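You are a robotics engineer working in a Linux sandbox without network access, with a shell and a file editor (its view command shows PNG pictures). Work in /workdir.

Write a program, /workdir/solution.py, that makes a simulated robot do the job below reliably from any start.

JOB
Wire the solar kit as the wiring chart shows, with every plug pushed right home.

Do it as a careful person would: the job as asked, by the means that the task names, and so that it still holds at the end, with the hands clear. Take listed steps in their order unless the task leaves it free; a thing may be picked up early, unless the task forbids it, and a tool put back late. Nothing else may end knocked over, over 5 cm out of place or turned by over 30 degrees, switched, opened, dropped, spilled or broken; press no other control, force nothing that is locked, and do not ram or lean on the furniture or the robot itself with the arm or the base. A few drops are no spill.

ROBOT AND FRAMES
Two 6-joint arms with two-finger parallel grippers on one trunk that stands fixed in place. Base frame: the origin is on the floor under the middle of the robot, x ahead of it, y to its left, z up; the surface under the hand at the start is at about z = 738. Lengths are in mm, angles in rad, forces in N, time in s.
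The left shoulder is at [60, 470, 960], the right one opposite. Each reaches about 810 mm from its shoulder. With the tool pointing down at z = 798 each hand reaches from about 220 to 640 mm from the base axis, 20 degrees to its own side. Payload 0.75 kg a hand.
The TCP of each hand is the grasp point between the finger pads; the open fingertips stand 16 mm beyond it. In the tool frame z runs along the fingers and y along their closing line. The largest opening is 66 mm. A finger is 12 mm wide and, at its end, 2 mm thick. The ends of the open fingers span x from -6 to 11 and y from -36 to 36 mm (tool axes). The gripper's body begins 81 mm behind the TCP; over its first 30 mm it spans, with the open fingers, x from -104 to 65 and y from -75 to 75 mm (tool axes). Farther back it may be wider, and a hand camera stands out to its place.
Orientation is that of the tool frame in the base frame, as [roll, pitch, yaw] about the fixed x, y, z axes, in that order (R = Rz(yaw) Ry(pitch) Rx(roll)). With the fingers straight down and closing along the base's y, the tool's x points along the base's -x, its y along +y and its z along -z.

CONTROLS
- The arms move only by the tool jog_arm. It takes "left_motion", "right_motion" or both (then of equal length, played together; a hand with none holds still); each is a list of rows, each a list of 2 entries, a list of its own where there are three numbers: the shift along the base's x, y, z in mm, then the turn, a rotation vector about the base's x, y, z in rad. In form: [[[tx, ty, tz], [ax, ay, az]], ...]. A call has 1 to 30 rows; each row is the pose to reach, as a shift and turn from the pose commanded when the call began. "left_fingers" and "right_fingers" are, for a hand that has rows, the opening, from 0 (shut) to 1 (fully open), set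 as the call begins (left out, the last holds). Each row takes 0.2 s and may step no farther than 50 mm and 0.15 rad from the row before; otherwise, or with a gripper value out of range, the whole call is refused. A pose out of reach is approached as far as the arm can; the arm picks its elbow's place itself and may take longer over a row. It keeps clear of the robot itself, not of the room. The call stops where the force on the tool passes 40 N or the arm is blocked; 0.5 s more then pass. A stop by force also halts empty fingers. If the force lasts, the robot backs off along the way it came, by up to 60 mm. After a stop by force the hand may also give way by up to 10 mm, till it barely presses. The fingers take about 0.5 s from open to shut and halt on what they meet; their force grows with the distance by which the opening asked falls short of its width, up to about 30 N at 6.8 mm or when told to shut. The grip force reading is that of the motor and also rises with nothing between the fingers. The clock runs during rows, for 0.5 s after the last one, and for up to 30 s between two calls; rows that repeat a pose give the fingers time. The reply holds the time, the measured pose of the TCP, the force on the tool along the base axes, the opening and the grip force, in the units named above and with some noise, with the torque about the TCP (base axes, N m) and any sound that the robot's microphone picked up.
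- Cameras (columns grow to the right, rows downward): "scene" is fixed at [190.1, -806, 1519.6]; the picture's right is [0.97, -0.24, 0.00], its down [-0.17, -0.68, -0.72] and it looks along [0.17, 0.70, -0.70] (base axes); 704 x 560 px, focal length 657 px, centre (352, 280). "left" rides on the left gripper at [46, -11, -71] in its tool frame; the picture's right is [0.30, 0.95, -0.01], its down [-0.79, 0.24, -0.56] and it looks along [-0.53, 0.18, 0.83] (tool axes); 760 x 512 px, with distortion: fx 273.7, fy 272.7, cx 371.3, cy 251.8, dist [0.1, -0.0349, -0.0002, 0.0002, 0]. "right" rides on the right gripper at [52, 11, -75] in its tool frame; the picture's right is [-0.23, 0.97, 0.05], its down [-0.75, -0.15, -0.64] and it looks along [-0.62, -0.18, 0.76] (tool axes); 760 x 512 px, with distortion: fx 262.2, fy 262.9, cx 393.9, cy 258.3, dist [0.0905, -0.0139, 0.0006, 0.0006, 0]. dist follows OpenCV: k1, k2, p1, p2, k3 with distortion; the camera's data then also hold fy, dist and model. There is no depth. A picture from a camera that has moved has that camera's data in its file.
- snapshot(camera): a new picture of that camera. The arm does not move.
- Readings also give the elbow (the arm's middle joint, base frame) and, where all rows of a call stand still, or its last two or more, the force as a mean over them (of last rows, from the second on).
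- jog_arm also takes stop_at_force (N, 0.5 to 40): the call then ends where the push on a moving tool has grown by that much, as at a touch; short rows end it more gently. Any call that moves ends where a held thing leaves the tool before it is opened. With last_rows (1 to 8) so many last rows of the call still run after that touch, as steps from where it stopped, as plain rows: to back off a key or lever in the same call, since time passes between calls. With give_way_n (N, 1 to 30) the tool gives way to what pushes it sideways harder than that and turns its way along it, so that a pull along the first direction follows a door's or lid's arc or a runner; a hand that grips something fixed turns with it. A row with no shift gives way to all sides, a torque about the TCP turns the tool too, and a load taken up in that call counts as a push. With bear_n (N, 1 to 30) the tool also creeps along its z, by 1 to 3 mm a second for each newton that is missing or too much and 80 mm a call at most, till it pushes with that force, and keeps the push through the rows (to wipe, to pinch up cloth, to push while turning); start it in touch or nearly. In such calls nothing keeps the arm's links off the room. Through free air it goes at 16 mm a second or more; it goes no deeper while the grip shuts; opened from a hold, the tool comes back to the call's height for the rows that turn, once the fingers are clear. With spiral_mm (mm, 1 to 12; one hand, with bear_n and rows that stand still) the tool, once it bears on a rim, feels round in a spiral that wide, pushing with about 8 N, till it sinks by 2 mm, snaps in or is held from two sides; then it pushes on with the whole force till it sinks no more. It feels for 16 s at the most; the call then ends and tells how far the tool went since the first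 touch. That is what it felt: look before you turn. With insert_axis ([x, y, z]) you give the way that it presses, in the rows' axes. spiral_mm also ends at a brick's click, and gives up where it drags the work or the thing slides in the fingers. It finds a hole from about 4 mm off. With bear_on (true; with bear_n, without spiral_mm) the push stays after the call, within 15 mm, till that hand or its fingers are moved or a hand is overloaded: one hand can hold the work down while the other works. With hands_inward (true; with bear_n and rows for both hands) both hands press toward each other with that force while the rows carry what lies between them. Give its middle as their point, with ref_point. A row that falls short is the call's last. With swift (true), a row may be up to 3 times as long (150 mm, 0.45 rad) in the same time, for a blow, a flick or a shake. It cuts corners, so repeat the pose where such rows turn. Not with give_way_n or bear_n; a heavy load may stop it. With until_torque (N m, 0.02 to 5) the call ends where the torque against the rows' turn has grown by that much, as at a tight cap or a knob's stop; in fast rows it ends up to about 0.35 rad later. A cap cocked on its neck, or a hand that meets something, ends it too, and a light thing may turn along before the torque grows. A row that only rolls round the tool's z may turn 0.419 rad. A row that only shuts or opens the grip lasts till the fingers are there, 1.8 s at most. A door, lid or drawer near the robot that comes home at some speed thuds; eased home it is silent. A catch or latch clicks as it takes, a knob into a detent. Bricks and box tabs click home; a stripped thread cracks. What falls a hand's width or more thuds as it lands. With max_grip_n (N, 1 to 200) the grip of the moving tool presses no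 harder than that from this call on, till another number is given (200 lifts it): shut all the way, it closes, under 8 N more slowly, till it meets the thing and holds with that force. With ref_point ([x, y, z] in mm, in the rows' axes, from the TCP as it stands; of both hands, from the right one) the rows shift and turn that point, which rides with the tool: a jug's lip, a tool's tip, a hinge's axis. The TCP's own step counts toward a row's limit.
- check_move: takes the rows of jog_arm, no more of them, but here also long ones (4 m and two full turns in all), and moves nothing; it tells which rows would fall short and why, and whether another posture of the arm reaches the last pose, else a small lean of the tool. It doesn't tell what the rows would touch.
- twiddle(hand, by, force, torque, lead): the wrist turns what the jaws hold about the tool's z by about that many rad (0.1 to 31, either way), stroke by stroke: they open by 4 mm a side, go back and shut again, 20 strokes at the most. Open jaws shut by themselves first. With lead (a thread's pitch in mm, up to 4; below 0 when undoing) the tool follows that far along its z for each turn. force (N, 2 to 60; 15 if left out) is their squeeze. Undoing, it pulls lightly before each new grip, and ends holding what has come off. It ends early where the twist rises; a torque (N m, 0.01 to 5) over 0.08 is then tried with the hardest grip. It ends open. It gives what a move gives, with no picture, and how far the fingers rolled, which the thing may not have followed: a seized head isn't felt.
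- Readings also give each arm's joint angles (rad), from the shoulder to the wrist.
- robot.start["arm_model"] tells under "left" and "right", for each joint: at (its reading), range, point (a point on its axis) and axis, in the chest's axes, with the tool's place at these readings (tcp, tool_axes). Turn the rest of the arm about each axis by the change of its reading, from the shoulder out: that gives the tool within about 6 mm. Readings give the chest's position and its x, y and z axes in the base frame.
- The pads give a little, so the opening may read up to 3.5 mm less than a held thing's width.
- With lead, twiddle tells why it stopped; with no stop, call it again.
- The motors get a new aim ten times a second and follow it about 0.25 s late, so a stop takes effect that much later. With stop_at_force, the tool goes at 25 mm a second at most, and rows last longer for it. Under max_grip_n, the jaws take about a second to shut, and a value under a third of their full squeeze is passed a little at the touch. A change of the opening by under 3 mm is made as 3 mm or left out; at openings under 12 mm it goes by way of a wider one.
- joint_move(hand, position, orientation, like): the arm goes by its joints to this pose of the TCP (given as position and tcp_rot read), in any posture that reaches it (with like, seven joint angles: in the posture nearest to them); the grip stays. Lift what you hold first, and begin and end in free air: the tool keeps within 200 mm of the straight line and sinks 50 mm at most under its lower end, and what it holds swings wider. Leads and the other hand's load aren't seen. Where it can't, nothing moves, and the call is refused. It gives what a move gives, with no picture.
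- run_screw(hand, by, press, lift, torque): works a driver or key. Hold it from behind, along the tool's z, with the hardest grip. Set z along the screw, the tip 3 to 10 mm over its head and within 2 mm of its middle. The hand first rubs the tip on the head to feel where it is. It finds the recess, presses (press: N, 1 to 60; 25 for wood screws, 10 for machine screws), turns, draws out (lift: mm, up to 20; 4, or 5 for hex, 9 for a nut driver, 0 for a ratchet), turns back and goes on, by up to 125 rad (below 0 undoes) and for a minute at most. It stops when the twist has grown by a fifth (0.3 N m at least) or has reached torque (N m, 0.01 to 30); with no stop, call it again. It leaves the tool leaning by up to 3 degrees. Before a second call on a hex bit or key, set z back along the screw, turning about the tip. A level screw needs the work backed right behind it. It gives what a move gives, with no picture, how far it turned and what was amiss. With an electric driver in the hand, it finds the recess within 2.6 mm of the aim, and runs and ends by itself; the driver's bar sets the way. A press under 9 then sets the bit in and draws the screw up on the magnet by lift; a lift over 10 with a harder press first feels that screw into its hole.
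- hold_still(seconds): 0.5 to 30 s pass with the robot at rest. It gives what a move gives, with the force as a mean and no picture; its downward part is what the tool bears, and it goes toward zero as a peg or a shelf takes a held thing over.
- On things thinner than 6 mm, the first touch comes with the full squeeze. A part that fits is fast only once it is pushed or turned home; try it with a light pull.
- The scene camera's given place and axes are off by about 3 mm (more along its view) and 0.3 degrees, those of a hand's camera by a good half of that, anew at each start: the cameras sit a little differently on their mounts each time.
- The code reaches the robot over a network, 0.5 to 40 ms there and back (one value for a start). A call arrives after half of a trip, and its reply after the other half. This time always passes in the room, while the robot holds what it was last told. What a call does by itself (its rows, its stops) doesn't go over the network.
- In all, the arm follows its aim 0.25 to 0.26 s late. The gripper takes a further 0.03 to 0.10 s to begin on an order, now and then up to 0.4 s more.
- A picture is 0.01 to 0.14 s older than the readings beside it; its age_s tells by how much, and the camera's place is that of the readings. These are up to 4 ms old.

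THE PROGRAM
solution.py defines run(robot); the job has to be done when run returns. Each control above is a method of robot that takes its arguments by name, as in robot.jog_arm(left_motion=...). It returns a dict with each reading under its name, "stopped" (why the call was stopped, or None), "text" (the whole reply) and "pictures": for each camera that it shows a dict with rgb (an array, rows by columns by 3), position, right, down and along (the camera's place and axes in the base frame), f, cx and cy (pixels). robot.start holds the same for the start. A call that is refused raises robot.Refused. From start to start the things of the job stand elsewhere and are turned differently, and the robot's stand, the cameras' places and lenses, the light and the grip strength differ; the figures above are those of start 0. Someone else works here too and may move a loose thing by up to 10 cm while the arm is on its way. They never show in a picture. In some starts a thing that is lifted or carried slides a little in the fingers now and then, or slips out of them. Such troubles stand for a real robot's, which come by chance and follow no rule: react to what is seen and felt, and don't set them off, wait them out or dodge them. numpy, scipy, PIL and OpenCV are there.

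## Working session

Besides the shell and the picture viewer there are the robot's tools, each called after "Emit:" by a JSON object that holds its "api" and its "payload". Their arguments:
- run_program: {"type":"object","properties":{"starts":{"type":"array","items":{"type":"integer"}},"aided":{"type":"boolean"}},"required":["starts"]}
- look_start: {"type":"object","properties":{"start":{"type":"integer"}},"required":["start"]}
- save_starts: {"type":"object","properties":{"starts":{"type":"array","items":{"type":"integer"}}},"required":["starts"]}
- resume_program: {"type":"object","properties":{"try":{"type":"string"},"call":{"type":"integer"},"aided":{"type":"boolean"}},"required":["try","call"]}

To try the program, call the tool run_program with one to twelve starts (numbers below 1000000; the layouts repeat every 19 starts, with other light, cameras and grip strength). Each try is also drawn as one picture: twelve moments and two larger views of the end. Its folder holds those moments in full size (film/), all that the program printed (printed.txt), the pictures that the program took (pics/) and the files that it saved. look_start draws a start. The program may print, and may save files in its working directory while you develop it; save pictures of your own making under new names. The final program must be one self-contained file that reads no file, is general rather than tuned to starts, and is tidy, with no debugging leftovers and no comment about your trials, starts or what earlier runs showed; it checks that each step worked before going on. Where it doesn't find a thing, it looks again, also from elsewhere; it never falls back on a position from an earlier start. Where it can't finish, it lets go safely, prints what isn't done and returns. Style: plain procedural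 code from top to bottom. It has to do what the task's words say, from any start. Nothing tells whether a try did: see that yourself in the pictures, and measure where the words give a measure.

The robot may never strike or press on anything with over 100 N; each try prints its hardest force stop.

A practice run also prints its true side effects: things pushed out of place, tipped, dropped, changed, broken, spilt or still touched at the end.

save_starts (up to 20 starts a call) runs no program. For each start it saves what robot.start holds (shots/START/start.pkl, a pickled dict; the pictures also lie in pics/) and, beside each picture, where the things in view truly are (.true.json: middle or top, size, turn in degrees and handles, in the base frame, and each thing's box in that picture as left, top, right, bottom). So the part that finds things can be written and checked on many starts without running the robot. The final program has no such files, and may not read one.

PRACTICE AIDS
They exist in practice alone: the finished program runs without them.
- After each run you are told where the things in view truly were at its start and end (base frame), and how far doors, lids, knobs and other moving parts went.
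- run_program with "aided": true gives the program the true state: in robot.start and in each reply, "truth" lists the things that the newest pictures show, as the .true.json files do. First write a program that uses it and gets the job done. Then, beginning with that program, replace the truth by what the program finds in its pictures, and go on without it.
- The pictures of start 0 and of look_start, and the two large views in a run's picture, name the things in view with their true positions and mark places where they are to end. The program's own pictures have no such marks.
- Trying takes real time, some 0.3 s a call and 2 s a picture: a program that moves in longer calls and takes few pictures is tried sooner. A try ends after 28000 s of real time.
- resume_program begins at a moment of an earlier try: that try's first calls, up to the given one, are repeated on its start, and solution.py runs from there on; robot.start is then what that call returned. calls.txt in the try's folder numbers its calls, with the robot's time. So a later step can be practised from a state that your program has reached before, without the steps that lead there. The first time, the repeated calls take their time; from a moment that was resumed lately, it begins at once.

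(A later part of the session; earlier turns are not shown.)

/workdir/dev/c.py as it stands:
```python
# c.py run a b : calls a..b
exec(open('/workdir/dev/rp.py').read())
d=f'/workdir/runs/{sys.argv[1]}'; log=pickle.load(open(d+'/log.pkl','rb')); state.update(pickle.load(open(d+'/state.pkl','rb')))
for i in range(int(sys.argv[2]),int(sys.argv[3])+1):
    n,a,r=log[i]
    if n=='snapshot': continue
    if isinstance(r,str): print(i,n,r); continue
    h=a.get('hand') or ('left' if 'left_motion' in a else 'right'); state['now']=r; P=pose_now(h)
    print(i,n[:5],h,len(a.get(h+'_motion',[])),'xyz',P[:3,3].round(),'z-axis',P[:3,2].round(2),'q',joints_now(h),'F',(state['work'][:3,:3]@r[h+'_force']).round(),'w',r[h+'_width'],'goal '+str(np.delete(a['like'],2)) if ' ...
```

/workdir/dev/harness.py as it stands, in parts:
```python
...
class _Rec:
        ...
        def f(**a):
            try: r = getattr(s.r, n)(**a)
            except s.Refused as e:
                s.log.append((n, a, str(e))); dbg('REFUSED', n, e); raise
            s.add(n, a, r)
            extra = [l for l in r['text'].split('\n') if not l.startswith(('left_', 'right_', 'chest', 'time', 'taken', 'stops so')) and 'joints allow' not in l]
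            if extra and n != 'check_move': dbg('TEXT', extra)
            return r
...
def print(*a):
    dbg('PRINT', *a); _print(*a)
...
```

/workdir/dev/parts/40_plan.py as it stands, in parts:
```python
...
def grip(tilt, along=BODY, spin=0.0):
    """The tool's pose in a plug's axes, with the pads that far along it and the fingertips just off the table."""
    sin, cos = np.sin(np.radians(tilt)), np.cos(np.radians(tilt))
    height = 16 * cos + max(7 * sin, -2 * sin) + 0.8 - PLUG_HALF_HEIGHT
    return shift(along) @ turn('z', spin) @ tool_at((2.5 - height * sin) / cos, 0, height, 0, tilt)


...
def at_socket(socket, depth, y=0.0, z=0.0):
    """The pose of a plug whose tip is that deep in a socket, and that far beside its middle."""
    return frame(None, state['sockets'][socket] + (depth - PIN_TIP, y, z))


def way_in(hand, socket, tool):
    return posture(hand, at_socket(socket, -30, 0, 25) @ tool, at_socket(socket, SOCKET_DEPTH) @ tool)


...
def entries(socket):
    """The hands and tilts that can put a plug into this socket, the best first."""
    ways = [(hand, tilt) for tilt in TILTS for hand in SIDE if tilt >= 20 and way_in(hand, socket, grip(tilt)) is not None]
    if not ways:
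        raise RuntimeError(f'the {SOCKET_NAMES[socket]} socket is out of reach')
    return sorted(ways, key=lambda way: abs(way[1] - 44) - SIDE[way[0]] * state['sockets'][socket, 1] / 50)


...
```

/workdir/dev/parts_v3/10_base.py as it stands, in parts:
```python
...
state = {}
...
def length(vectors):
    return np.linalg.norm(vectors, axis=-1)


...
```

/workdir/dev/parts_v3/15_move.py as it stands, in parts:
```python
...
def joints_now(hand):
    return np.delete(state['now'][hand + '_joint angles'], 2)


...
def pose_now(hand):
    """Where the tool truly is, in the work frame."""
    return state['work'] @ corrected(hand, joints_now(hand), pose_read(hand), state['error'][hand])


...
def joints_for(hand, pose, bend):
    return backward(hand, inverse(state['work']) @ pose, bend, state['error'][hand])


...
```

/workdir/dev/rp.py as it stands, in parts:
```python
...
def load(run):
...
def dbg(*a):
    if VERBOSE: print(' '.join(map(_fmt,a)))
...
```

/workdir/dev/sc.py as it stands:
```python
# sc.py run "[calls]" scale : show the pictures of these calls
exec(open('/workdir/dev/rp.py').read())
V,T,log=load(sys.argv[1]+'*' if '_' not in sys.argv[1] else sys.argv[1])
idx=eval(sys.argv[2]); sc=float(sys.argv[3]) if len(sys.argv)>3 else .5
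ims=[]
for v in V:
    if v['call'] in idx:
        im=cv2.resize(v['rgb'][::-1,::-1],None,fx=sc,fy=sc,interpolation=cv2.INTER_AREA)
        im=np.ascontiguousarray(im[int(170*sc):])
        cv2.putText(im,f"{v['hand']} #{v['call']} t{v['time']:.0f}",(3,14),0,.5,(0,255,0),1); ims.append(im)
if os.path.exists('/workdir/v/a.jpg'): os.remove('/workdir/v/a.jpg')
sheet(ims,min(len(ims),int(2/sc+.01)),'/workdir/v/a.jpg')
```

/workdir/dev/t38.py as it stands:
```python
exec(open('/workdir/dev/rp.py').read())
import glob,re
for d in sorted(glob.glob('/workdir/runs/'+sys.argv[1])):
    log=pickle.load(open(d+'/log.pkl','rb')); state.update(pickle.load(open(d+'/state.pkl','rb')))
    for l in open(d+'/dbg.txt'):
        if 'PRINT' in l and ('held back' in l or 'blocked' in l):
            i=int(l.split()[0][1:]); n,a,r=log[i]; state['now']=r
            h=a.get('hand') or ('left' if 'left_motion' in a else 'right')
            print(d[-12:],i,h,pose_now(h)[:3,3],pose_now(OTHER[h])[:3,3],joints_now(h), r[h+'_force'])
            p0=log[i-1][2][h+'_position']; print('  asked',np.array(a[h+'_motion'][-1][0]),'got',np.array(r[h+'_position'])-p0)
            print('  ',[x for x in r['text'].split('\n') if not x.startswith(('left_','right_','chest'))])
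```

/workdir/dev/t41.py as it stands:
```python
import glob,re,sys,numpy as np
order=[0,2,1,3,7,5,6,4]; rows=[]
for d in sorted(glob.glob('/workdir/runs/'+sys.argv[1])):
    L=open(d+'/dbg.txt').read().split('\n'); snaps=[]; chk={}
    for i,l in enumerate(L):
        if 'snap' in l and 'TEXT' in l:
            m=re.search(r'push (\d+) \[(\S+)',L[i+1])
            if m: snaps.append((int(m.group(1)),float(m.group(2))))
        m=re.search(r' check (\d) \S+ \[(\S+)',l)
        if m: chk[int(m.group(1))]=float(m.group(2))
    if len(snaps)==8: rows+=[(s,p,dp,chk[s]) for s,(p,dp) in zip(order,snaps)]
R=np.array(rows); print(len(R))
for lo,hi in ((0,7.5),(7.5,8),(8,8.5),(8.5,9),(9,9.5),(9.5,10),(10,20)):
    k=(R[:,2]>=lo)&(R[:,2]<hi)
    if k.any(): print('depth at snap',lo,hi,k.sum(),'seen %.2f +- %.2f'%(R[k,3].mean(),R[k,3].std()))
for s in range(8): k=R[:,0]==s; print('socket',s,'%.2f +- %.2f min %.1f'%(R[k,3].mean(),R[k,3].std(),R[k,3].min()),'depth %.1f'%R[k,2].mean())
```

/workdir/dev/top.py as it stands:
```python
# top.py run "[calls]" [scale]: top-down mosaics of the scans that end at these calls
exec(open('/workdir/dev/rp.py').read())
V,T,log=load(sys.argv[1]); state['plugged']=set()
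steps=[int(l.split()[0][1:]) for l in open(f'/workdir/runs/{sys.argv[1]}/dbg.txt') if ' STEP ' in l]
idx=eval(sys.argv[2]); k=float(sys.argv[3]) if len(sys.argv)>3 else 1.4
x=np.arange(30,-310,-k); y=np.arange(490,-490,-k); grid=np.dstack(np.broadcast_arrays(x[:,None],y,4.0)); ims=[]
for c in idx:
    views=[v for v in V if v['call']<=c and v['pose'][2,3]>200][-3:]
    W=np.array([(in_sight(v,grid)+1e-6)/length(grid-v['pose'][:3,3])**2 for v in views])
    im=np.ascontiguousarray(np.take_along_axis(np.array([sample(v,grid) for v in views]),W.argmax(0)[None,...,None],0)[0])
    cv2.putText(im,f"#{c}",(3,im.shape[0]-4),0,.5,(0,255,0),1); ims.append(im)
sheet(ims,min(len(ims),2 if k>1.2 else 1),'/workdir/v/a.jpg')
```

Emit:
{"api": "run_program", "payload": {"starts": [136,138,139,140,141,148,149,150,151,154]}}

```text
start 136: the program ran to its end; ended at 702 s after 478 calls; force stops 0; side effects: none; picture: runs/032_start136/film.png
truly, at the start (base frame, mm): yellow lead middle [295.0, -33.0, 744.0]; yellow plug middle [369.0, 82.0, 747.0], turned -77.0 degrees; yellow plug middle [404.0, -15.0, 747.0], turned -42.0 degrees; white lead middle [367.0, -446.0, 744.0]; white plug middle [322.0, -334.0, 747.0], turned -40.0 degrees; white plug middle [466.0, -338.0, 747.0], turned -19.0 degrees; blue lead middle [351.0, 268.0, 744.0]; blue plug middle [398.0, 214.0, 747.0], turned 175.0 degrees; blue plug middle [389.0, 116.0, 747.0], turned -163.0 degrees; red lead middle [341.0, -219.0, 744.0]; red plug middle [428.0, -135.0, 747.0], turned -55.0 degrees; red plug middle [468.0, -234.0, 747.0], turned -88.0 degrees; wiring chart middle [751.0, -43.0, 877.0], turned -84.0 degrees
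truly, at the end (base frame, mm): yellow lead middle [383.0, 122.0, 755.0]; yellow plug middle [455.0, 297.0, 780.0], turned -83.0 degrees; yellow plug middle [493.0, -36.0, 781.0], turned -84.0 degrees; white lead middle [376.0, 2.0, 757.0]; white plug middle [473.0, 138.0, 781.0], turned -83.0 degrees; white plug middle [498.0, -86.0, 782.0], turned -83.0 degrees; blue lead middle [415.0, -241.0, 771.0]; blue plug middle [529.0, -359.0, 781.0], turned 96.0 degrees; blue plug middle [504.0, -135.0, 781.0], turned -83.0 degrees; red lead middle [441.0, -351.0, 760.0]; red plug middle [546.0, -518.0, 781.0], turned -84.0 degrees; red plug middle [509.0, -185.0, 781.0], turned 97.0 degrees
Trying again: the hand is held back
All eight plugs are home.

start 138: the program ran to its end; ended at 659 s after 450 calls; force stops 1, the hardest at 63 N; side effects: none; picture: runs/032_start138/film.png
truly, at the start (base frame, mm): yellow lead middle [273.0, 72.0, 734.0]; yellow plug middle [402.0, 91.0, 738.0], turned -123.0 degrees; yellow plug middle [359.0, -21.0, 738.0], turned -101.0 degrees; white lead middle [266.0, -319.0, 735.0]; white plug middle [347.0, -228.0, 738.0], turned -65.0 degrees; white plug middle [407.0, -327.0, 738.0], turned -79.0 degrees; blue lead middle [252.0, 379.0, 732.0]; blue plug middle [322.0, 332.0, 738.0], turned -161.0 degrees; blue plug middle [313.0, 242.0, 738.0], turned -153.0 degrees; red lead middle [334.0, -210.0, 734.0]; red plug middle [423.0, -86.0, 738.0], turned -72.0 degrees; red plug middle [459.0, -253.0, 738.0], turned -96.0 degrees
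truly, at the end (base frame, mm): yellow lead middle [448.0, 212.0, 746.0]; yellow plug middle [552.0, 371.0, 772.0], turned -94.0 degrees; yellow plug middle [524.0, 37.0, 773.0], turned -96.0 degrees; white lead middle [419.0, 112.0, 747.0]; white plug middle [539.0, 211.0, 772.0], turned -95.0 degrees; white plug middle [520.0, -13.0, 773.0], turned -95.0 degrees; blue lead middle [394.0, -171.0, 746.0]; blue plug middle [515.0, -63.0, 773.0], turned -95.0 degrees; blue plug middle [496.0, -287.0, 772.0], turned -95.0 degrees; red lead middle [406.0, -276.0, 746.0]; red plug middle [511.0, -112.0, 772.0], turned -95.0 degrees; red plug middle [483.0, -446.0, 772.0], turned -96.0 degrees
The push ended early: stopped in row 8 (left hand): the held thing left the tool; the commanded pose is now the measured one
Trying again: stopped in row 4 (left hand): the force on the tool passed its limit at 63 N (the readings are from after the stop); the commanded pose is now the measured one
All eight plugs are home.

start 139: the program ran to its end; ended at 600 s after 412 calls; force stops 0; side effects: none; picture: runs/032_start139/film.png
truly, at the start (base frame, mm): yellow lead middle [329.0, 109.0, 744.0]; yellow plug middle [430.0, 74.0, 748.0], turned -146.0 degrees; yellow plug middle [393.0, 26.0, 748.0], turned -76.0 degrees; white lead middle [322.0, -287.0, 745.0]; white plug middle [446.0, -301.0, 748.0], turned -98.0 degrees; white plug middle [383.0, -373.0, 748.0], turned -139.0 degrees; blue lead middle [327.0, 194.0, 745.0]; blue plug middle [418.0, 264.0, 748.0], turned -106.0 degrees; blue plug middle [443.0, 206.0, 748.0], turned -56.0 degrees; red lead middle [416.0, -165.0, 745.0]; red plug middle [542.0, -134.0, 748.0], turned -98.0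 degrees; red plug middle [519.0, -258.0, 748.0], turned -112.0 degrees
truly, at the end (base frame, mm): yellow lead middle [415.0, 214.0, 760.0]; yellow plug middle [523.0, 69.0, 782.0], turned 97.0 degrees; yellow plug middle [478.0, 401.0, 781.0], turned -82.0 degrees; white lead middle [409.0, 117.0, 756.0]; white plug middle [500.0, 242.0, 782.0], turned -82.0 degrees; white plug middle [530.0, 20.0, 782.0], turned -83.0 degrees; blue lead middle [444.0, -168.0, 756.0]; blue plug middle [537.0, -30.0, 782.0], turned -83.0 degrees; blue plug middle [566.0, -253.0, 782.0], turned -83.0 degrees; red lead middle [477.0, -259.0, 755.0]; red plug middle [543.0, -80.0, 782.0], turned -81.0 degrees; red plug middle [588.0, -412.0, 782.0], turned -83.0 degrees
All eight plugs are home.

start 140: the program ran to its end; ended at 609 s after 408 calls; force stops 0; side effects: none; picture: runs/032_start140/film.png
truly, at the start (base frame, mm): yellow lead middle [329.0, 151.0, 740.0]; yellow plug middle [387.0, 185.0, 743.0], turned -100.0 degrees; yellow plug middle [454.0, 202.0, 743.0], turned -29.0 degrees; white lead middle [299.0, -246.0, 739.0]; white plug middle [416.0, -203.0, 743.0], turned -110.0 degrees; white plug middle [411.0, -319.0, 743.0], turned -112.0 degrees; blue lead middle [278.0, 309.0, 740.0]; blue plug middle [396.0, 342.0, 743.0], turned -92.0 degrees; blue plug middle [396.0, 271.0, 743.0], turned -85.0 degrees; red lead middle [388.0, -186.0, 740.0]; red plug middle [443.0, -135.0, 743.0], turned -71.0 degrees; red plug middle [500.0, -120.0, 743.0], turned -34.0 degrees
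truly, at the end (base frame, mm): yellow lead middle [373.0, 242.0, 752.0]; yellow plug middle [426.0, 424.0, 777.0], turned -76.0 degrees; yellow plug middle [500.0, 98.0, 777.0], turned -78.0 degrees; white lead middle [381.0, 123.0, 752.0]; white plug middle [461.0, 268.0, 777.0], turned -77.0 degrees; white plug middle [511.0, 49.0, 777.0], turned -77.0 degrees; blue lead middle [437.0, -131.0, 751.0]; blue plug middle [522.0, 0.0, 778.0], turned -77.0 degrees; blue plug middle [572.0, -220.0, 777.0], turned -77.0 degrees; red lead middle [486.0, -235.0, 750.0]; red plug middle [533.0, -49.0, 777.0], turned -77.0 degrees; red plug middle [607.0, -375.0, 777.0], turned -79.0 degrees
All eight plugs are home.

start 141: the program ran to its end; ended at 721 s after 487 calls; force stops 0; side effects: none; picture: runs/032_start141/film.png
truly, at the start (base frame, mm): yellow lead middle [257.0, -59.0, 733.0]; yellow plug middle [371.0, 33.0, 738.0], turned -60.0 degrees; yellow plug middle [366.0, -75.0, 738.0], turned -64.0 degrees; white lead middle [335.0, -465.0, 734.0]; white plug middle [409.0, -447.0, 738.0], turned -113.0 degrees; white plug middle [481.0, -526.0, 738.0], turned -103.0 degrees; blue lead middle [260.0, 186.0, 733.0]; blue plug middle [369.0, 190.0, 738.0], turned -106.0 degrees; blue plug middle [361.0, 85.0, 738.0], turned -118.0 degrees; red lead middle [335.0, -207.0, 734.0]; red plug middle [479.0, -232.0, 738.0], turned -141.0 degrees; red plug middle [389.0, -256.0, 738.0], turned -83.0 degrees
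truly, at the end (base frame, mm): yellow lead middle [451.0, 92.0, 746.0]; yellow plug middle [549.0, 253.0, 772.0], turned -92.0 degrees; yellow plug middle [534.0, -81.0, 772.0], turned -93.0 degrees; white lead middle [427.0, -12.0, 747.0]; white plug middle [542.0, 94.0, 772.0], turned -93.0 degrees; white plug middle [531.0, -131.0, 773.0], turned -92.0 degrees; blue lead middle [415.0, -287.0, 745.0]; blue plug middle [529.0, -181.0, 772.0], turned -92.0 degrees; blue plug middle [519.0, -406.0, 771.0], turned -93.0 degrees; red lead middle [429.0, -396.0, 745.0]; red plug middle [527.0, -231.0, 772.0], turned -92.0 degrees; red plug middle [511.0, -565.0, 772.0], turned -94.0 degrees
Trying again: no blue plug to take
All eight plugs are home.

start 148: the program ran to its end; ended at 646 s after 451 calls; force stops 2, the hardest at 50 N; side effects: none; picture: runs/032_start148/film.png
truly, at the start (base frame, mm): yellow lead middle [310.0, -13.0, 743.0]; yellow plug middle [362.0, 99.0, 744.0], turned -36.0 degrees; yellow plug middle [406.0, 10.0, 745.0], turned -57.0 degrees; white lead middle [340.0, -247.0, 742.0]; white plug middle [507.0, -230.0, 744.0], turned -117.0 degrees; white plug middle [376.0, -383.0, 744.0], turned -137.0 degrees; blue lead middle [364.0, 437.0, 741.0]; blue plug middle [495.0, 392.0, 744.0], turned -103.0 degrees; blue plug middle [425.0, 378.0, 744.0], turned -112.0 degrees; red lead middle [343.0, -107.0, 742.0]; red plug middle [434.0, -91.0, 745.0], turned -119.0 degrees; red plug middle [473.0, -140.0, 744.0], turned -95.0 degrees
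truly, at the end (base frame, mm): yellow lead middle [445.0, 248.0, 760.0]; yellow plug middle [517.0, 421.0, 779.0], turned -88.0 degrees; yellow plug middle [534.0, 86.0, 778.0], turned -88.0 degrees; white lead middle [420.0, 135.0, 753.0]; white plug middle [526.0, 260.0, 778.0], turned -87.0 degrees; white plug middle [537.0, 36.0, 778.0], turned -87.0 degrees; blue lead middle [436.0, -124.0, 751.0]; blue plug middle [539.0, -14.0, 778.0], turned -89.0 degrees; blue plug middle [550.0, -239.0, 778.0], turned -88.0 degrees; red lead middle [460.0, -237.0, 752.0]; red plug middle [541.0, -64.0, 778.0], turned -87.0 degrees; red plug middle [558.0, -398.0, 778.0], turned -88.0 degrees
Trying again: stopped in row 5 (left hand): the force on the tool passed its limit at 48 N (the readings are from after the stop); the commanded pose is now the measured one
All eight plugs are home.

start 149: the program ran to its end; ended at 913 s after 622 calls; force stops 1, the hardest at 40 N; side effects: none; picture: runs/032_start149/film.png
truly, at the start (base frame, mm): yellow lead middle [428.0, 138.0, 734.0]; yellow plug middle [552.0, 217.0, 737.0], turned -85.0 degrees; yellow plug middle [535.0, 74.0, 737.0], turned -58.0 degrees; white lead middle [328.0, -420.0, 737.0]; white plug middle [446.0, -370.0, 738.0], turned -55.0 degrees; white plug middle [388.0, -371.0, 737.0], turned -40.0 degrees; blue lead middle [454.0, 351.0, 734.0]; blue plug middle [572.0, 322.0, 737.0], turned -85.0 degrees; blue plug middle [519.0, 285.0, 737.0], turned -105.0 degrees; red lead middle [338.0, -209.0, 734.0]; red plug middle [481.0, -141.0, 737.0], turned -96.0 degrees; red plug middle [422.0, -268.0, 737.0], turned -77.0 degrees
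truly, at the end (base frame, mm): yellow lead middle [483.0, 203.0, 751.0]; yellow plug middle [605.0, 345.0, 772.0], turned -98.0 degrees; yellow plug middle [548.0, 17.0, 771.0], turned -103.0 degrees; white lead middle [482.0, 75.0, 765.0]; white plug middle [579.0, 188.0, 771.0], turned -99.0 degrees; white plug middle [540.0, -33.0, 771.0], turned -163.0 degrees; blue lead middle [423.0, -148.0, 751.0]; blue plug middle [531.0, -83.0, 771.0], turned 121.0 degrees; blue plug middle [493.0, -304.0, 771.0], turned -117.0 degrees; red lead middle [405.0, -283.0, 745.0]; red plug middle [522.0, -132.0, 772.0], turned -100.0 degrees; red plug middle [465.0, -461.0, 771.0], turned -101.0 degrees
Trying again: stopped in row 9 (left hand): the force on the tool passed its limit at 40 N (the readings are from after the stop); the commanded pose is now the measured one
Trying again: the hand is held back
Trying again: the hand is held back
Trying again: the plug is not there
All eight plugs are home.

start 150: the program ran to its end; ended at 617 s after 422 calls; force stops 0; side effects: none; picture: runs/032_start150/film.png
truly, at the start (base frame, mm): yellow lead middle [381.0, 96.0, 738.0]; yellow plug middle [511.0, 94.0, 742.0], turned -139.0 degrees; yellow plug middle [452.0, 11.0, 742.0], turned -103.0 degrees; white lead middle [296.0, -362.0, 738.0]; white plug middle [400.0, -287.0, 742.0], turned -70.0 degrees; white plug middle [399.0, -338.0, 742.0], turned -31.0 degrees; blue lead middle [234.0, 252.0, 723.0]; blue plug middle [353.0, 287.0, 742.0], turned -98.0 degrees; blue plug middle [340.0, 188.0, 742.0], turned -97.0 degrees; red lead middle [365.0, -144.0, 738.0]; red plug middle [475.0, -155.0, 742.0], turned -113.0 degrees; red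 plug middle [459.0, -246.0, 742.0], turned -117.0 degrees
truly, at the end (base frame, mm): yellow lead middle [481.0, 183.0, 757.0]; yellow plug middle [549.0, 17.0, 776.0], turned 83.0 degrees; yellow plug middle [591.0, 349.0, 776.0], turned -97.0 degrees; white lead middle [443.0, 91.0, 755.0]; white plug middle [542.0, -32.0, 776.0], turned 82.0 degrees; white plug middle [571.0, 191.0, 776.0], turned 83.0 degrees; blue lead middle [412.0, -182.0, 750.0]; blue plug middle [536.0, -82.0, 776.0], turned -97.0 degrees; blue plug middle [507.0, -305.0, 776.0], turned -97.0 degrees; red lead middle [419.0, -286.0, 750.0]; red plug middle [529.0, -132.0, 777.0], turned -97.0 degrees; red plug middle [487.0, -463.0, 776.0], turned -98.0 degrees
All eight plugs are home.

start 151: the program ran to its end; ended at 809 s after 563 calls; force stops 0; side effects: none; picture: runs/032_start151/film.png
truly, at the start (base frame, mm): yellow lead middle [321.0, 108.0, 742.0]; yellow plug middle [451.0, 38.0, 746.0], turned -129.0 degrees; yellow plug middle [371.0, 36.0, 746.0], turned -139.0 degrees; white lead middle [317.0, -428.0, 743.0]; white plug middle [378.0, -288.0, 746.0], turned -46.0 degrees; white plug middle [453.0, -438.0, 746.0], turned -49.0 degrees; blue lead middle [416.0, 257.0, 743.0]; blue plug middle [513.0, 167.0, 746.0], turned -138.0 degrees; blue plug middle [461.0, 189.0, 746.0], turned -146.0 degrees; red lead middle [332.0, -188.0, 743.0]; red plug middle [443.0, -218.0, 746.0], turned -107.0 degrees; red plug middle [431.0, -245.0, 746.0], turned -114.0 degrees
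truly, at the end (base frame, mm): yellow lead middle [503.0, 112.0, 760.0]; yellow plug middle [619.0, 268.0, 780.0], turned -103.0 degrees; yellow plug middle [538.0, -57.0, 780.0], turned 76.0 degrees; white lead middle [445.0, 35.0, 755.0]; white plug middle [581.0, 113.0, 780.0], turned -104.0 degrees; white plug middle [526.0, -105.0, 780.0], turned -103.0 degrees; blue lead middle [378.0, -249.0, 754.0]; blue plug middle [514.0, -154.0, 781.0], turned -104.0 degrees; blue plug middle [460.0, -372.0, 780.0], turned -104.0 degrees; red lead middle [374.0, -344.0, 753.0]; red plug middle [502.0, -202.0, 780.0], turned -103.0 degrees; red plug middle [421.0, -527.0, 780.0], turned -105.0 degrees
All eight plugs are home.

start 154: the program ran to its end; ended at 618 s after 415 calls; force stops 0; side effects: none; picture: runs/032_start154/film.png
truly, at the start (base frame, mm): yellow lead middle [387.0, -58.0, 749.0]; yellow plug middle [487.0, -3.0, 752.0], turned -99.0 degrees; yellow plug middle [489.0, -37.0, 752.0], turned -35.0 degrees; white lead middle [312.0, -380.0, 749.0]; white plug middle [422.0, -441.0, 752.0], turned -168.0 degrees; white plug middle [323.0, -508.0, 752.0], turned -160.0 degrees; blue lead middle [425.0, 255.0, 749.0]; blue plug middle [554.0, 184.0, 752.0], turned -139.0 degrees; blue plug middle [452.0, 166.0, 752.0], turned -111.0 degrees; red lead middle [292.0, -258.0, 750.0]; red plug middle [404.0, -221.0, 752.0], turned -105.0 degrees; red plug middle [394.0, -296.0, 753.0], turned -85.0 degrees
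truly, at the end (base frame, mm): yellow lead middle [495.0, 80.0, 761.0]; yellow plug middle [623.0, 219.0, 786.0], turned -102.0 degrees; yellow plug middle [546.0, -107.0, 787.0], turned -103.0 degrees; white lead middle [449.0, -27.0, 768.0]; white plug middle [586.0, 63.0, 786.0], turned -103.0 degrees; white plug middle [535.0, -156.0, 787.0], turned 77.0 degrees; blue lead middle [388.0, -292.0, 761.0]; blue plug middle [523.0, -205.0, 787.0], turned -103.0 degrees; blue plug middle [472.0, -424.0, 786.0], turned -103.0 degrees; red lead middle [387.0, -401.0, 759.0]; red plug middle [512.0, -253.0, 786.0], turned -103.0 degrees; red plug middle [435.0, -579.0, 786.0], turned -104.0 degrees
All eight plugs are home.
```

```bash
cd /workdir && python3 dev/st.py '032_*'; python3 dev/t41.py '032_*'; grep -h -B1 -A1 " seat 17" runs/032_start154/dbg.txt | cut -c1-100
```

```text
032_start136  y^ y^+ y+ w>^ w[#191 the hand is held back] w^+ w+ r[TOW#297][w3] r^+ r+ b>^ b^+ b+ OK
032_start138  y^[#90 The push ended early: the held thing left the][ih#102 0.32 -3°][63N#105][#105 the force on the tool passed its limit at 63 ]+ y+ w>^ w^+ w+ r^+ r+ b>^ b^+ b+ OK
032_start139  y^+ y+ w>^ w^+ w+ r^+ r+ b>^ b^+ b+ OK
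032_start140  y^+ y+ w>^ w^+ w+ r^+ r+ b>^ b^+ b+ OK
032_start141  y^+ y> y+ w>^ w^+ w+ r^+ r+ b>^ b^ b^+[#427 no blue plug to take] b+ OK
032_start148  y^+ y+ w>^ w^+ w+ r^+ r+ b>[w3][48N#324][#324 the force on the tool passed its limit at 48 ][50N#325] b>^ b^+ b+ OK
032_start149  y^+ y+ w>^ w^+ w w+ r^+ r+ b>[40N#337][#337 the force on the tool passed its limit at 40 ] b>^ b[#396 the hand is held back] b>^ b[#456 the hand is held back] b^+ b[#533 the plug is not there][TOW#567][w3] b+ OK
032_start150  y^+ y+ w>^ w^+ w+ r^+ r+ b>^ b^+ b+ OK
032_start151  y^+ y> y> y>[TOW#159][w3] y> y> y> y+ w>^ w^+ w> w+ r[TOW#373][w5] r^+ r+ b>^ b^+ b+ OK
032_start154  y^+ y> y+ w>^ w^+ w+ r^+ r+ b>^ b^+ b+ OK
pokes [ 0  0 77  3] push {9: 25, 13: 44, 17: 11}
80
depth at snap 7.5 8 7 seen -0.34 +- 1.08
depth at snap 8 8.5 6 seen 0.35 +- 0.53
depth at snap 8.5 9 17 seen 0.17 +- 0.76
depth at snap 9 9.5 22 seen -0.16 +- 0.67
depth at snap 9.5 10 22 seen 0.08 +- 0.63
depth at snap 10 20 6 seen 0.72 +- 0.71
socket 0 -0.67 +- 0.53 min -1.5 depth 10.2
socket 1 0.21 +- 0.45 min -0.5 depth 9.4
socket 2 0.16 +- 0.43 min -0.4 depth 9.2
socket 3 0.85 +- 0.70 min -0.2 depth 8.9
socket 4 0.76 +- 0.46 min -0.0 depth 9.1
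socket 5 0.17 +- 0.34 min -0.5 depth 9.2
socket 6 -0.40 +- 0.60 min -1.5 depth 9.1
socket 7 -0.57 +- 0.72 min -2.2 depth 8.8
#89 t128 push 13 [8.8 0.2 0.4] [-1.4 -0.8 -4.9]
#90 t130 seat 17 [10.3 0.2 1.0] [-14.7 0.7 -0.5]
#91 t133 seat 19 [11.8 0.3 0.7] [-18.8 1.1 1.3]
--
#137 t198 push 17 [9.2 -0.8 0.3] [-10.9 5.5 -1.4]
#138 t200 seat 17 [10.0 -0.4 0.7] [-12.0 4.2 -1.0]
#139 t202 seat 19 [10.9 -0.4 0.5] [-14.7 3.2 -1.1]
--
#197 t290 push 17 [8.8 0.6 0.7] [-8.5 -1.1 -3.4]
#198 t292 seat 17 [10.8 -0.3 1.1] [-13.8 -0.3 -0.3]
#199 t295 seat 19 [12.3 -0.3 1.0] [-17.7 1.3 -1.1]
--
#228 t336 push 17 [9.8 -0.1 1.1] [-13.0 2.7 -2.7]
#229 t338 seat 17 [11.2 -0.2 1.1] [-13.5 1.8 -1.9]
#230 t340 seat 19 [12.8 -0.1 0.7] [-17.1 2.0 -2.0]
--
#266 t394 push 17 [9.6 -0.9 1.1] [-11.6 0.9 -5.3]
#267 t396 seat 17 [11.3 -0.3 0.2] [-17.0 1.2 -2.5]
#268 t398 seat 19 [14.3 -0.6 0.8] [-14.8 1.8 -5.9]
--
#297 t442 push 13 [9.1 0.1 1.0] [-10.8 1.9 -2.3]
#298 t444 seat 17 [10.7 0.6 1.0] [-15.8 1.3 -1.2]
#299 t446 seat 19 [12.7 0.6 0.7] [-16.4 0.1 -1.1]
--
#366 t546 push 17 [9.5 -0.4 1.7] [-9.7 2.0 -4.4]
#367 t548 seat 17 [10.9 -0.6 1.0] [-10.0 2.0 -4.5]
#368 t550 seat 19 [12.6 -0.4 0.6] [-14.2 1.6 -2.7]
--
#397 t593 push 17 [9.6 -0.1 1.2] [-12.5 2.8 -2.2]
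#398 t595 seat 17 [10.7 -0.2 1.0] [-14.4 1.3 0.0]
#399 t597 seat 19 [11.8 -0.1 0.8] [-16.9 1.2 -0.5]
```

```bash
cd /workdir && grep -v guess runs/032_start138/dbg.txt | awk '{n=substr($1,2)+0; if(n>=66&&n<=135) print}' | grep -v " check " | cut -c1-170; python3 dev/c.py 032_start138 88 110 | cut -c1-170
```

```text
#67 t90 pick (-139 118 -28°) -3.00 13.50 13.50
#71 t97 lifted 13.10 [-0.1 0.2 0.8]
#73 t102 land -120.00 200.00
#81 t113 in hand [0.76 0.73 0.65 0.72 0.48] [-0.0 -3.3 1.6 -1.5 0.5 0.6] 0.91
#84 t117 poke [0.0 8.0] [-1.4 -0.4 8.5] [0.5 -0.9 6.3]
#87 t121 poke [0.0 0.0] [-2.6 -0.2 -0.5] [2.7 1.1 0.4]
#88 t123 push 9 [4.6 1.1 0.5] [-6.4 -1.0 -3.4]
#89 t123 TEXT [left hand out of reach, approached as far as the arm can: row 1 (row 1: the arm can't take that pose from this posture; short by 4.0 mm and 0.035 rad)]
#89 t124 push 13 [4.4 1.7 0.0] [-9.1 0.2 -0.7]
#90 t124 TEXT [stopped in row 8 (left hand): the held thing left the tool; the commanded pose is now the measured one]
#90 t126 PRINT The push ended early: stopped in row 8 (left hand): the held thing left the tool; the commanded pose is now the measured one
#92 t127 TEXT [left hand out of reach, approached as far as the arm can: row 3 (row 3: the arm can't take that pose from this posture; short by 5.0 mm and 0.035 rad)]
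#94 t131 TEXT [left hand out of reach, approached as far as the arm can: row 6 (row 6: the arm can't take that pose from this posture; short by 10.0 mm and 0.035 rad)]
#95 t133 TEXT [left hand out of reach, approached as far as the arm can: row 3 (row 3: the arm can't take that pose from this posture; short by 6.0 mm and 0.035 rad)]
#96 t134 TEXT [left hand out of reach, approached as far as the arm can: row 6 (row 6: the arm can't take that pose from this posture; short by 9.0 mm and 0.035 rad)]
#102 t143 in hand [0.32 0.32 0.29 0.30 0.31] [-0.3 -2.9 0.2 -2.7 1.5 -2.3] 0.19
#105 t147 TEXT [stopped in row 4 (left hand): the force on the tool passed its limit at 63 N (the readings are from after the stop); the commanded pose is now the measure
#105 t148 PRINT Trying again: stopped in row 4 (left hand): the force on the tool passed its limit at 63 N (the readings are from after the stop); the commanded pose is n
#109 t154 checkpoint
#124 t176 push 9 [17.4 -0.3 0.5] [-5.7 -1.1 -4.6]
#125 t176 TEXT [heard: snap]
#125 t178 push 13 [19.4 -0.2 1.2] [-10.4 -0.6 -3.9]
#126 t180 seat 17 [20.8 -0.3 1.3] [-18.6 2.4 1.7]
#127 t182 seat 19 [22.7 -0.3 1.8] [-19.5 0.7 -1.1]
#132 t190 checkpoint
88 jog_a left 8 xyz [-29. 410.  53.] z-axis [ 0.67 -0.02 -0.75] q [ 0.21  0.53  2.05  0.42 -0.13 -0.3 ] F [-6. -1. -3.] w 11.9 
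89 jog_a left 8 xyz [-29. 410.  53.] z-axis [ 0.65 -0.01 -0.76] q [ 0.22  0.53  2.03  0.69 -0.1  -0.53] F [-9.  0. -1.] w 11.9 
90 jog_a left 8 xyz [-13. 410.  69.] z-axis [ 0.73 -0.03 -0.68] q [ 0.21  0.53  2.04  0.32 -0.21 -0.17] F [-2. -1. -0.] w 0.0 
91 jog_a left 3 xyz [-12. 410.  72.] z-axis [ 0.67 -0.03 -0.74] q [ 0.21  0.51  1.99  0.66 -0.06 -0.53] F [-6.  1. -2.] w 0.0 
92 jog_a left 8 xyz [-13. 410.  73.] z-axis [ 0.64 -0.05 -0.77] q [ 0.19  0.5   1.97  0.89  0.01 -0.79] F [-4.  1. -4.] w 0.0 
93 jog_a left 8 xyz [ -3. 407. 100.] z-axis [ 0.71 -0.04 -0.7 ] q [ 0.21  0.46  1.98  0.59 -0.06 -0.47] F [ 1. -0. -1.] w 0.0 
94 jog_a left 8 xyz [  8. 403.  99.] z-axis [ 0.71 -0.01 -0.7 ] q [ 0.23  0.49  1.93  1.06 -0.08 -0.89] F [0. 1. 0.] w 0.0 
95 jog_a left 8 xyz [  8. 402.  85.] z-axis [ 0.67 -0.05 -0.74] q [ 0.21  0.52  1.9   1.2  -0.01 -1.09] F [-2. -1.  3.] w 0.0 
96 jog_a left 8 xyz [ 10. 402.  85.] z-axis [ 0.68 -0.02 -0.73] q [ 0.22  0.52  1.9   1.37 -0.04 -1.21] F [-2.  0. 14.] w 0.0 
97 jog_a left 11 xyz [-57. 411.  58.] z-axis [ 0.64 -0.02 -0.77] q [ 0.22  0.46  2.15  0.47 -0.13 -0.33] F [ 2. -0. -2.] w 0.0 
98 jog_a left 3 xyz [-73. 411.  65.] z-axis [ 0.64 -0.01 -0.77] q [ 0.23  0.41  2.21  0.5  -0.14 -0.35] F [ 2. -0. -1.] w 0.0 
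99 jog_a left 3 xyz [-71. 413.  68.] z-axis [ 0.69  0.   -0.72] q [ 0.24  0.41  2.24  0.44 -0.25 -0.26] F [0. 0. 0.] w 0.0 
101 jog_a left 3 xyz [-63. 411.  47.] z-axis [ 0.68  0.   -0.73] q [ 0.24  0.5   2.19  0.42 -0.27 -0.24] F [-2.  2.  2.] w 0.0 
103 jog_a left 4 xyz [-76. 411.  63.] z-axis [ 0.68  0.   -0.73] q [ 0.25  0.43  2.25  0.45 -0.25 -0.26] F [ 2.  0. -2.] w 0.0 
104 jog_a left 7 xyz [-209.  404.   63.] z-axis [ 0.69  0.01 -0.73] q [ 0.41  0.25  2.71  0.47 -0.54 -0.11] F [-1.  1.  2.] w 0.0 
105 jog_a left 4 xyz [-187.  402.   17.] z-axis [ 0.69  0.   -0.72] q [ 0.38  0.5   2.61  0.35 -0.69 -0.01] F [ 0. -1.  0.] w 0.0 
106 jog_a left 2 xyz [-186.  403.   17.] z-axis [ 0.69  0.   -0.72] q [ 0.38  0.5   2.61  0.35 -0.69 -0.01] F [-1.  0.  2.] w 13.9 
107 jog_a left 4 xyz [-212.  403.   76.] z-axis [ 0.71  0.01 -0.71] q [ 0.43  0.18  2.74  0.5  -0.54 -0.13] F [ 1. -0. -2.] w 13.9 
108 joint left 0 xyz [-216.  401.  136.] z-axis [-0.01  0.   -1.  ] q [0.28 0.07 2.17 0.03 0.95 0.01] F [-1.  0. -1.] w 13.9 
109 jog_a left 2 xyz [-215.  402.  138.] z-axis [-0.01  0.   -1.  ] q [0.28 0.07 2.17 0.03 0.96 0.01] F [-1.  0. -1.] w 65.6 
110 joint left 0 xyz [-102.   57.  144.] z-axis [ 0.47 -0.   -0.88] q [ 0.97  0.7   1.21 -0.43  1.01  1.12] F [-2.  3.  0.] w 65.6 
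```

```bash
cd /workdir && grep -v guess runs/032_start148/dbg.txt | awk '{n=substr($1,2)+0; if(n>=312&&n<=335) print}' | grep -v " check " | cut -c1-220; python3 dev/c.py 032_start148 316 332 | cut -c1-170; python3 dev/t38.py '032_*'; python3 dev/sc.py 032_start148 "list(range(317,320))" 0.9; cp v/a.jpg v/b.jpg; python3 dev/top.py 032_start148 "[316]" 1.433; cp v/a.jpg v/c.jpg;  python3 dev/sc.py 032_start138 "[81,82,102]" 0.9; python3 -c "
import cv2,numpy as np
a,b,c=[cv2.imread('v/%s.jpg'%k) for k in 'abc']
c=cv2.copyMakeBorder(c[:,:684],0,b.shape[0]-c.shape[0],0,0,0)
cv2.imwrite('v/a.jpg',np.vstack([a,np.hstack([b,c])]))"
```

```text
#316 t453 STEP {:[(-39 383 -14°)]} {colour:blue plug:(-39 383 -14°) grip:[left 30 -23.00 0.40] spot:(-160 0 0°)}
#319 t458 pick (-41 383 -14°) -28.00 15.15 15.15
#323 t464 lifted 3.20 [1.6 0.8 1.2]
#324 t464 TEXT [stopped in row 5 (left hand): the force on the tool passed its limit at 48 N (the readings are from after the stop); the commanded pose is now the measured one]
#324 t465 PRINT Trying again: stopped in row 5 (left hand): the force on the tool passed its limit at 48 N (the readings are from after the stop); the commanded pose is now the measured one
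#325 t465 TEXT [stopped in row 4 (left hand): the force on the tool passed its limit at 50 N (the readings are from after the stop); the commanded pose is now the measured one]
#329 t473 checkpoint
317 joint right 0 xyz [-216. -379.  264.] z-axis [ 0.04 -0.   -1.  ] q [ 0.3  -0.17  1.96  0.02  1.31  0.27] F [ 0. -0. -1.] w 65.9 
318 joint left 0 xyz [-83. 381.  87.] z-axis [ 0.51  0.07 -0.86] q [ 0.3   0.25  2.25 -0.94  0.32  1.42] F [0. 0. 0.] w 65.9 
320 jog_a left 4 xyz [-74. 388.  36.] z-axis [ 0.49  0.08 -0.87] q [ 0.27  0.42  2.22 -1.33  0.26  1.81] F [-2.  1.  1.] w 29.6 
321 jog_a left 3 xyz [-72. 388.  19.] z-axis [ 0.5   0.08 -0.87] q [ 0.27  0.47  2.21 -1.54  0.26  2.03] F [-2. -0.  2.] w 29.6 
322 jog_a left 2 xyz [-71. 390.  19.] z-axis [ 0.49  0.09 -0.86] q [ 0.26  0.48  2.2  -1.52  0.27  2.01] F [-2. -0.  2.] w 2.0 
323 jog_a left 4 xyz [-91. 394.  75.] z-axis [ 0.49  0.09 -0.87] q [ 0.28  0.27  2.27 -0.99  0.32  1.48] F [ 13.   2. -11.] w 2.0 
324 jog_a left 17 xyz [-86. 400. 103.] z-axis [ 0.52  0.17 -0.84] q [ 0.3   0.2   2.26 -0.96  0.43  1.5 ] F [  9.   1. -11.] w 2.3 
325 jog_a left 13 xyz [-91. 405. 103.] z-axis [ 0.51  0.19 -0.84] q [ 0.31  0.2   2.26 -0.95  0.46  1.52] F [  9.  -1. -13.] w 2.3 
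326 jog_a left 2 xyz [-90. 405. 102.] z-axis [ 0.51  0.2  -0.84] q [ 0.31  0.2   2.26 -0.96  0.47  1.52] F [-1. -0.  0.] w 16.4 
327 jog_a left 4 xyz [-105.  397.  169.] z-axis [ 0.53  0.19 -0.83] q [ 0.36 -0.01  2.25 -0.71  0.62  1.26] F [ 1.  0. -1.] w 16.4 
328 joint left 0 xyz [-147.  395.  141.] z-axis [ 0.  0. -1.] q [ 0.18  0.12  2.06  0.07  0.98 -0.03] F [-3.  0. -0.] w 16.4 
329 jog_a left 2 xyz [-147.  395.  141.] z-axis [-0. -0. -1.] q [ 0.18  0.12  2.06  0.07  0.99 -0.03] F [-1.  0.  1.] w 65.9 
330 joint left 0 xyz [-102.   42.  145.] z-axis [ 0.47 -0.01 -0.88] q [ 0.93  0.68  1.22 -0.41  1.04  1.18] F [-2.  3.  1.] w 65.9 
332 joint left 0 xyz [-99. 327. 138.] z-axis [ 0.46  0.   -0.89] q [ 0.42  0.13  2.16 -0.43  0.5   0.87] F [ 2. -1. -1.] w 65.9 
032_start136 191 left [-170.41  -49.32  280.53] [-213.04 -248.92  268.98] [ 1.16  0.73  0.86 -0.01  0.57  0.02] [-0.1, -1.1, -1.6]
  asked [  21.7  -108.43  233.87] got [  17.3 -117.6  215.1]
   ['time: 280.7', "left joints allow a turn about the tool's z of: [2.967, -2.967]"]
032_start149 396 right [-182.25  195.64  280.3 ] [-212.83  396.81  268.65] [1.05 0.83 0.69 0.06 0.71 0.02] [0.2, 0.0, -1.9]
  asked [ 62.24 130.81 230.94] got [ 60.4 137.4 212. ]
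   ['time: 579.7', "right joints allow a turn about the tool's z of: [2.967, -2.967]", 'stops so far: 1, the hardest at 40 N']
032_start149 456 right [-198.14  197.54  280.4 ] [-212.64  396.95  268.55] [1.07 0.81 0.73 0.05 0.69 0.02] [0.4, 0.7, -2.2]
  asked [ 56.56 147.68 231.27] got [ 50.7 157.  210.1]
   ['time: 668.6', "right joints allow a turn about the tool's z of: [2.967, -2.967]", 'stops so far: 1, the hardest at 40 N']
```

View /workdir/v/a.jpg

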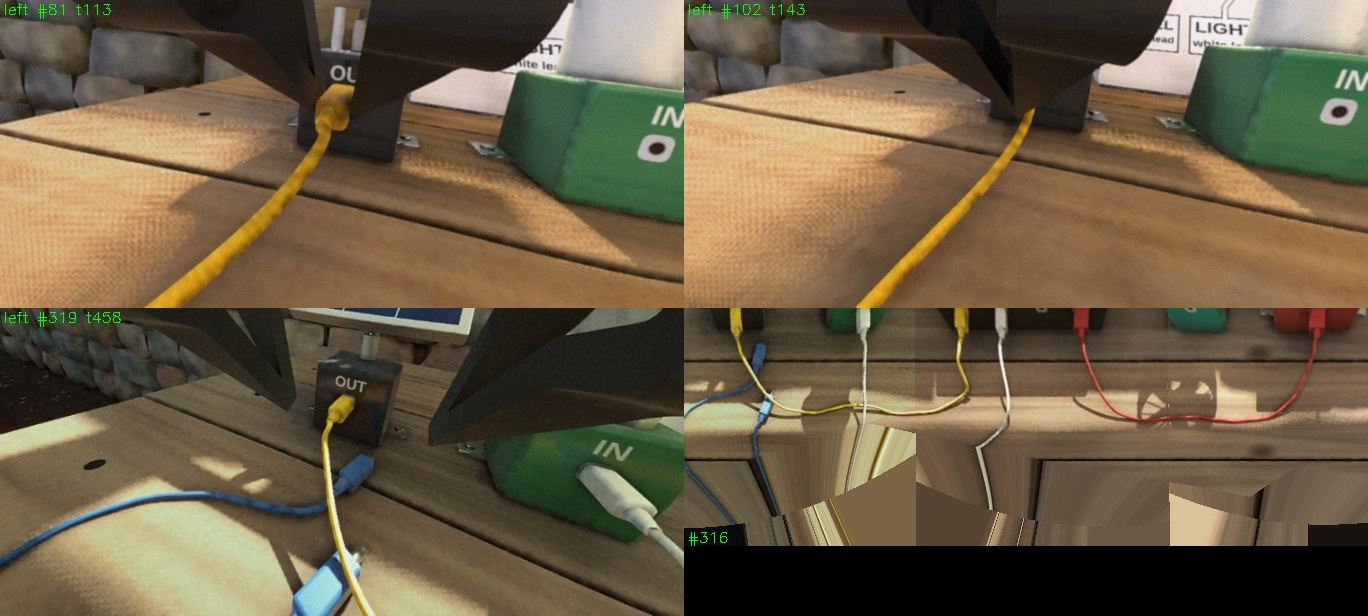

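```bash
cd /workdir && cat > dev/t42.py <<'E'
exec(open('/workdir/dev/rp.py').read())
import re
F=[];Q=[];O=[]
for d in sorted(glob.glob('/workdir/runs/02[368]_*')+glob.glob('/workdir/runs/032_*')):
    log=pickle.load(open(d+'/log.pkl','rb')); state.update(pickle.load(open(d+'/state.pkl','rb'))); run=d[-12:]
    for l in open(d+'/dbg.txt'):
        w=l.split()
        if len(w)<3 or w[0][0]!='#': continue
        i=int(w[0][1:]); n,a,r=log[i]
        if isinstance(r,str): continue
        h=a.get('hand') or ('left' if 'left_motion' in a else 'right')
        if w[2]=='lifted': F.append((length(np.array(r[h+'_force'])),r[h+'_force'][2],run,i,w[3]))
        if w[2]=='push' and w[3]=='9': state['now']=r; Q.append((abs(joints_now(h)[4]),joints_now(h)[4],run,i,round(pose_now(h)[1,3]),round(np.degrees(np.arcsin(pose_now(h)[0,2])))))
        if 'out of reach' in l and w[2]=='TEXT': O.append((run,i,l.split('can: ')[-1][:130].strip()))
    state['plugged']=set()
    for s in (0,7):
        out=[]
        for h,t in entries(s):
            j=way_in(h,s,grip(t)); e=joints_for(h,at_socket(s,10)@grip(t),np.sign(j[4])); out.append('%d:%.2f'%(t,e[4]))
        if abs(float(out[0].split(':')[1]))<.3: print(run,s,out)
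print(len(F)); [print('%.1f %.1f'%f[:2],*f[2:]) for f in sorted(F)[-8:]]
print(len(Q)); [print('%.2f'%q[1],*q[2:]) for q in sorted(Q)[:10]]
for o in O[:20]: print(*o)
E
python3 dev/t42.py
```

```text
023_start100 0 ['45:-0.24', '50:-0.38']
023_start101 7 ['45:-0.20', '50:-0.35']
023_start105 7 ['50:-0.22']
026_start120 7 ['45:-0.19', '50:-0.34']
026_start124 7 ['50:-0.23']
026_start130 0 ['50:-0.26']
026_start131 0 ['45:-0.18', '50:-0.33']
026_start132 0 ['50:-0.19', '35:0.30']
028_start134 7 ['45:-0.25', '50:-0.39']
028_start135 0 ['45:-0.21', '40:0.23', '50:-0.25', '35:0.35']
028_start142 7 ['45:-0.21', '50:-0.36']
028_start143 7 ['50:-0.22']
032_start138 0 ['45:-0.23', '50:-0.38']
032_start139 7 ['45:-0.20', '50:-0.35']
032_start149 0 ['50:-0.26']
032_start150 0 ['45:-0.18', '50:-0.33']
032_start151 0 ['50:-0.19', '35:0.30']
032_start154 0 ['45:-0.21', '40:0.23', '50:-0.25', '35:0.35']
438
5.7 -2.4 032_start136 136 13.20
5.8 -2.3 026_start120 156 13.20
6.0 -2.2 026_start132 264 13.00
6.2 -2.5 023_start101 473 12.10
6.4 -1.7 028_start135 347 13.20
7.1 -1.7 032_start151 240 13.20
9.5 -4.3 023_start105 608 13.10
17.6 -11.0 032_start148 323 3.20
294
-0.10 032_start150 88 410 42
-0.12 023_start100 88 410 41
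-0.12 026_start132 88 409 47
-0.13 028_start147 248 -409 36
-0.13 032_start138 88 410 42
-0.14 028_start143 287 -410 47
-0.17 028_start144 96 412 40
-0.18 028_start135 88 410 46
-0.18 026_start131 89 410 45
-0.21 026_start120 246 -411 45
023_start100 90 row 1 (row 1: the arm can't take that pose from this posture; short by 4.0 mm and 0.035 rad)]
023_start103 106 row 5 (row 5: the arm can't take that pose from this posture; short by 28.0 mm and 0.105 rad)]
/023_start98 282 row 6 (row 6: the arm can't take that pose from this posture; short by 18.0 mm and 0.07 rad)]
026_start124 357 row 4 (row 4: the arm can't take that pose from this posture; short by 32.0 mm and 0.105 rad)]
026_start127 102 row 3 (row 3: the arm would meet the robot's body; short by 11.0 mm and 0.0 rad)]
026_start127 103 row 3 (row 3: the arm would meet the robot's body; short by 8.0 mm and 0.0 rad)]
026_start127 238 row 2 (row 2: the arm would meet the robot's body; short by 11.0 mm and 0.017 rad)]
026_start127 246 row 10 (row 10: the arm would meet the other arm; short by 14.0 mm and 0.0 rad)]
026_start127 269 row 3 (row 3: the arm would meet the robot's body; short by 4.0 mm and 0.0 rad)]
026_start127 303 row 2 (row 2: the arm would meet the robot's body; short by 3.0 mm and 0.0 rad)]
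026_start132 88 row 1 (row 1: the arm can't take that pose from this posture; short by 7.0 mm and 0.035 rad)]
032_start138 89 row 1 (row 1: the arm can't take that pose from this posture; short by 4.0 mm and 0.035 rad)]
032_start138 92 row 3 (row 3: the arm can't take that pose from this posture; short by 5.0 mm and 0.035 rad)]
032_start138 94 row 6 (row 6: the arm can't take that pose from this posture; short by 10.0 mm and 0.035 rad)]
032_start138 95 row 3 (row 3: the arm can't take that pose from this posture; short by 6.0 mm and 0.035 rad)]
032_start138 96 row 6 (row 6: the arm can't take that pose from this posture; short by 9.0 mm and 0.035 rad)]
032_start150 88 row 1 (row 1: the arm can't take that pose from this posture; short by 4.0 mm and 0.035 rad)]
```

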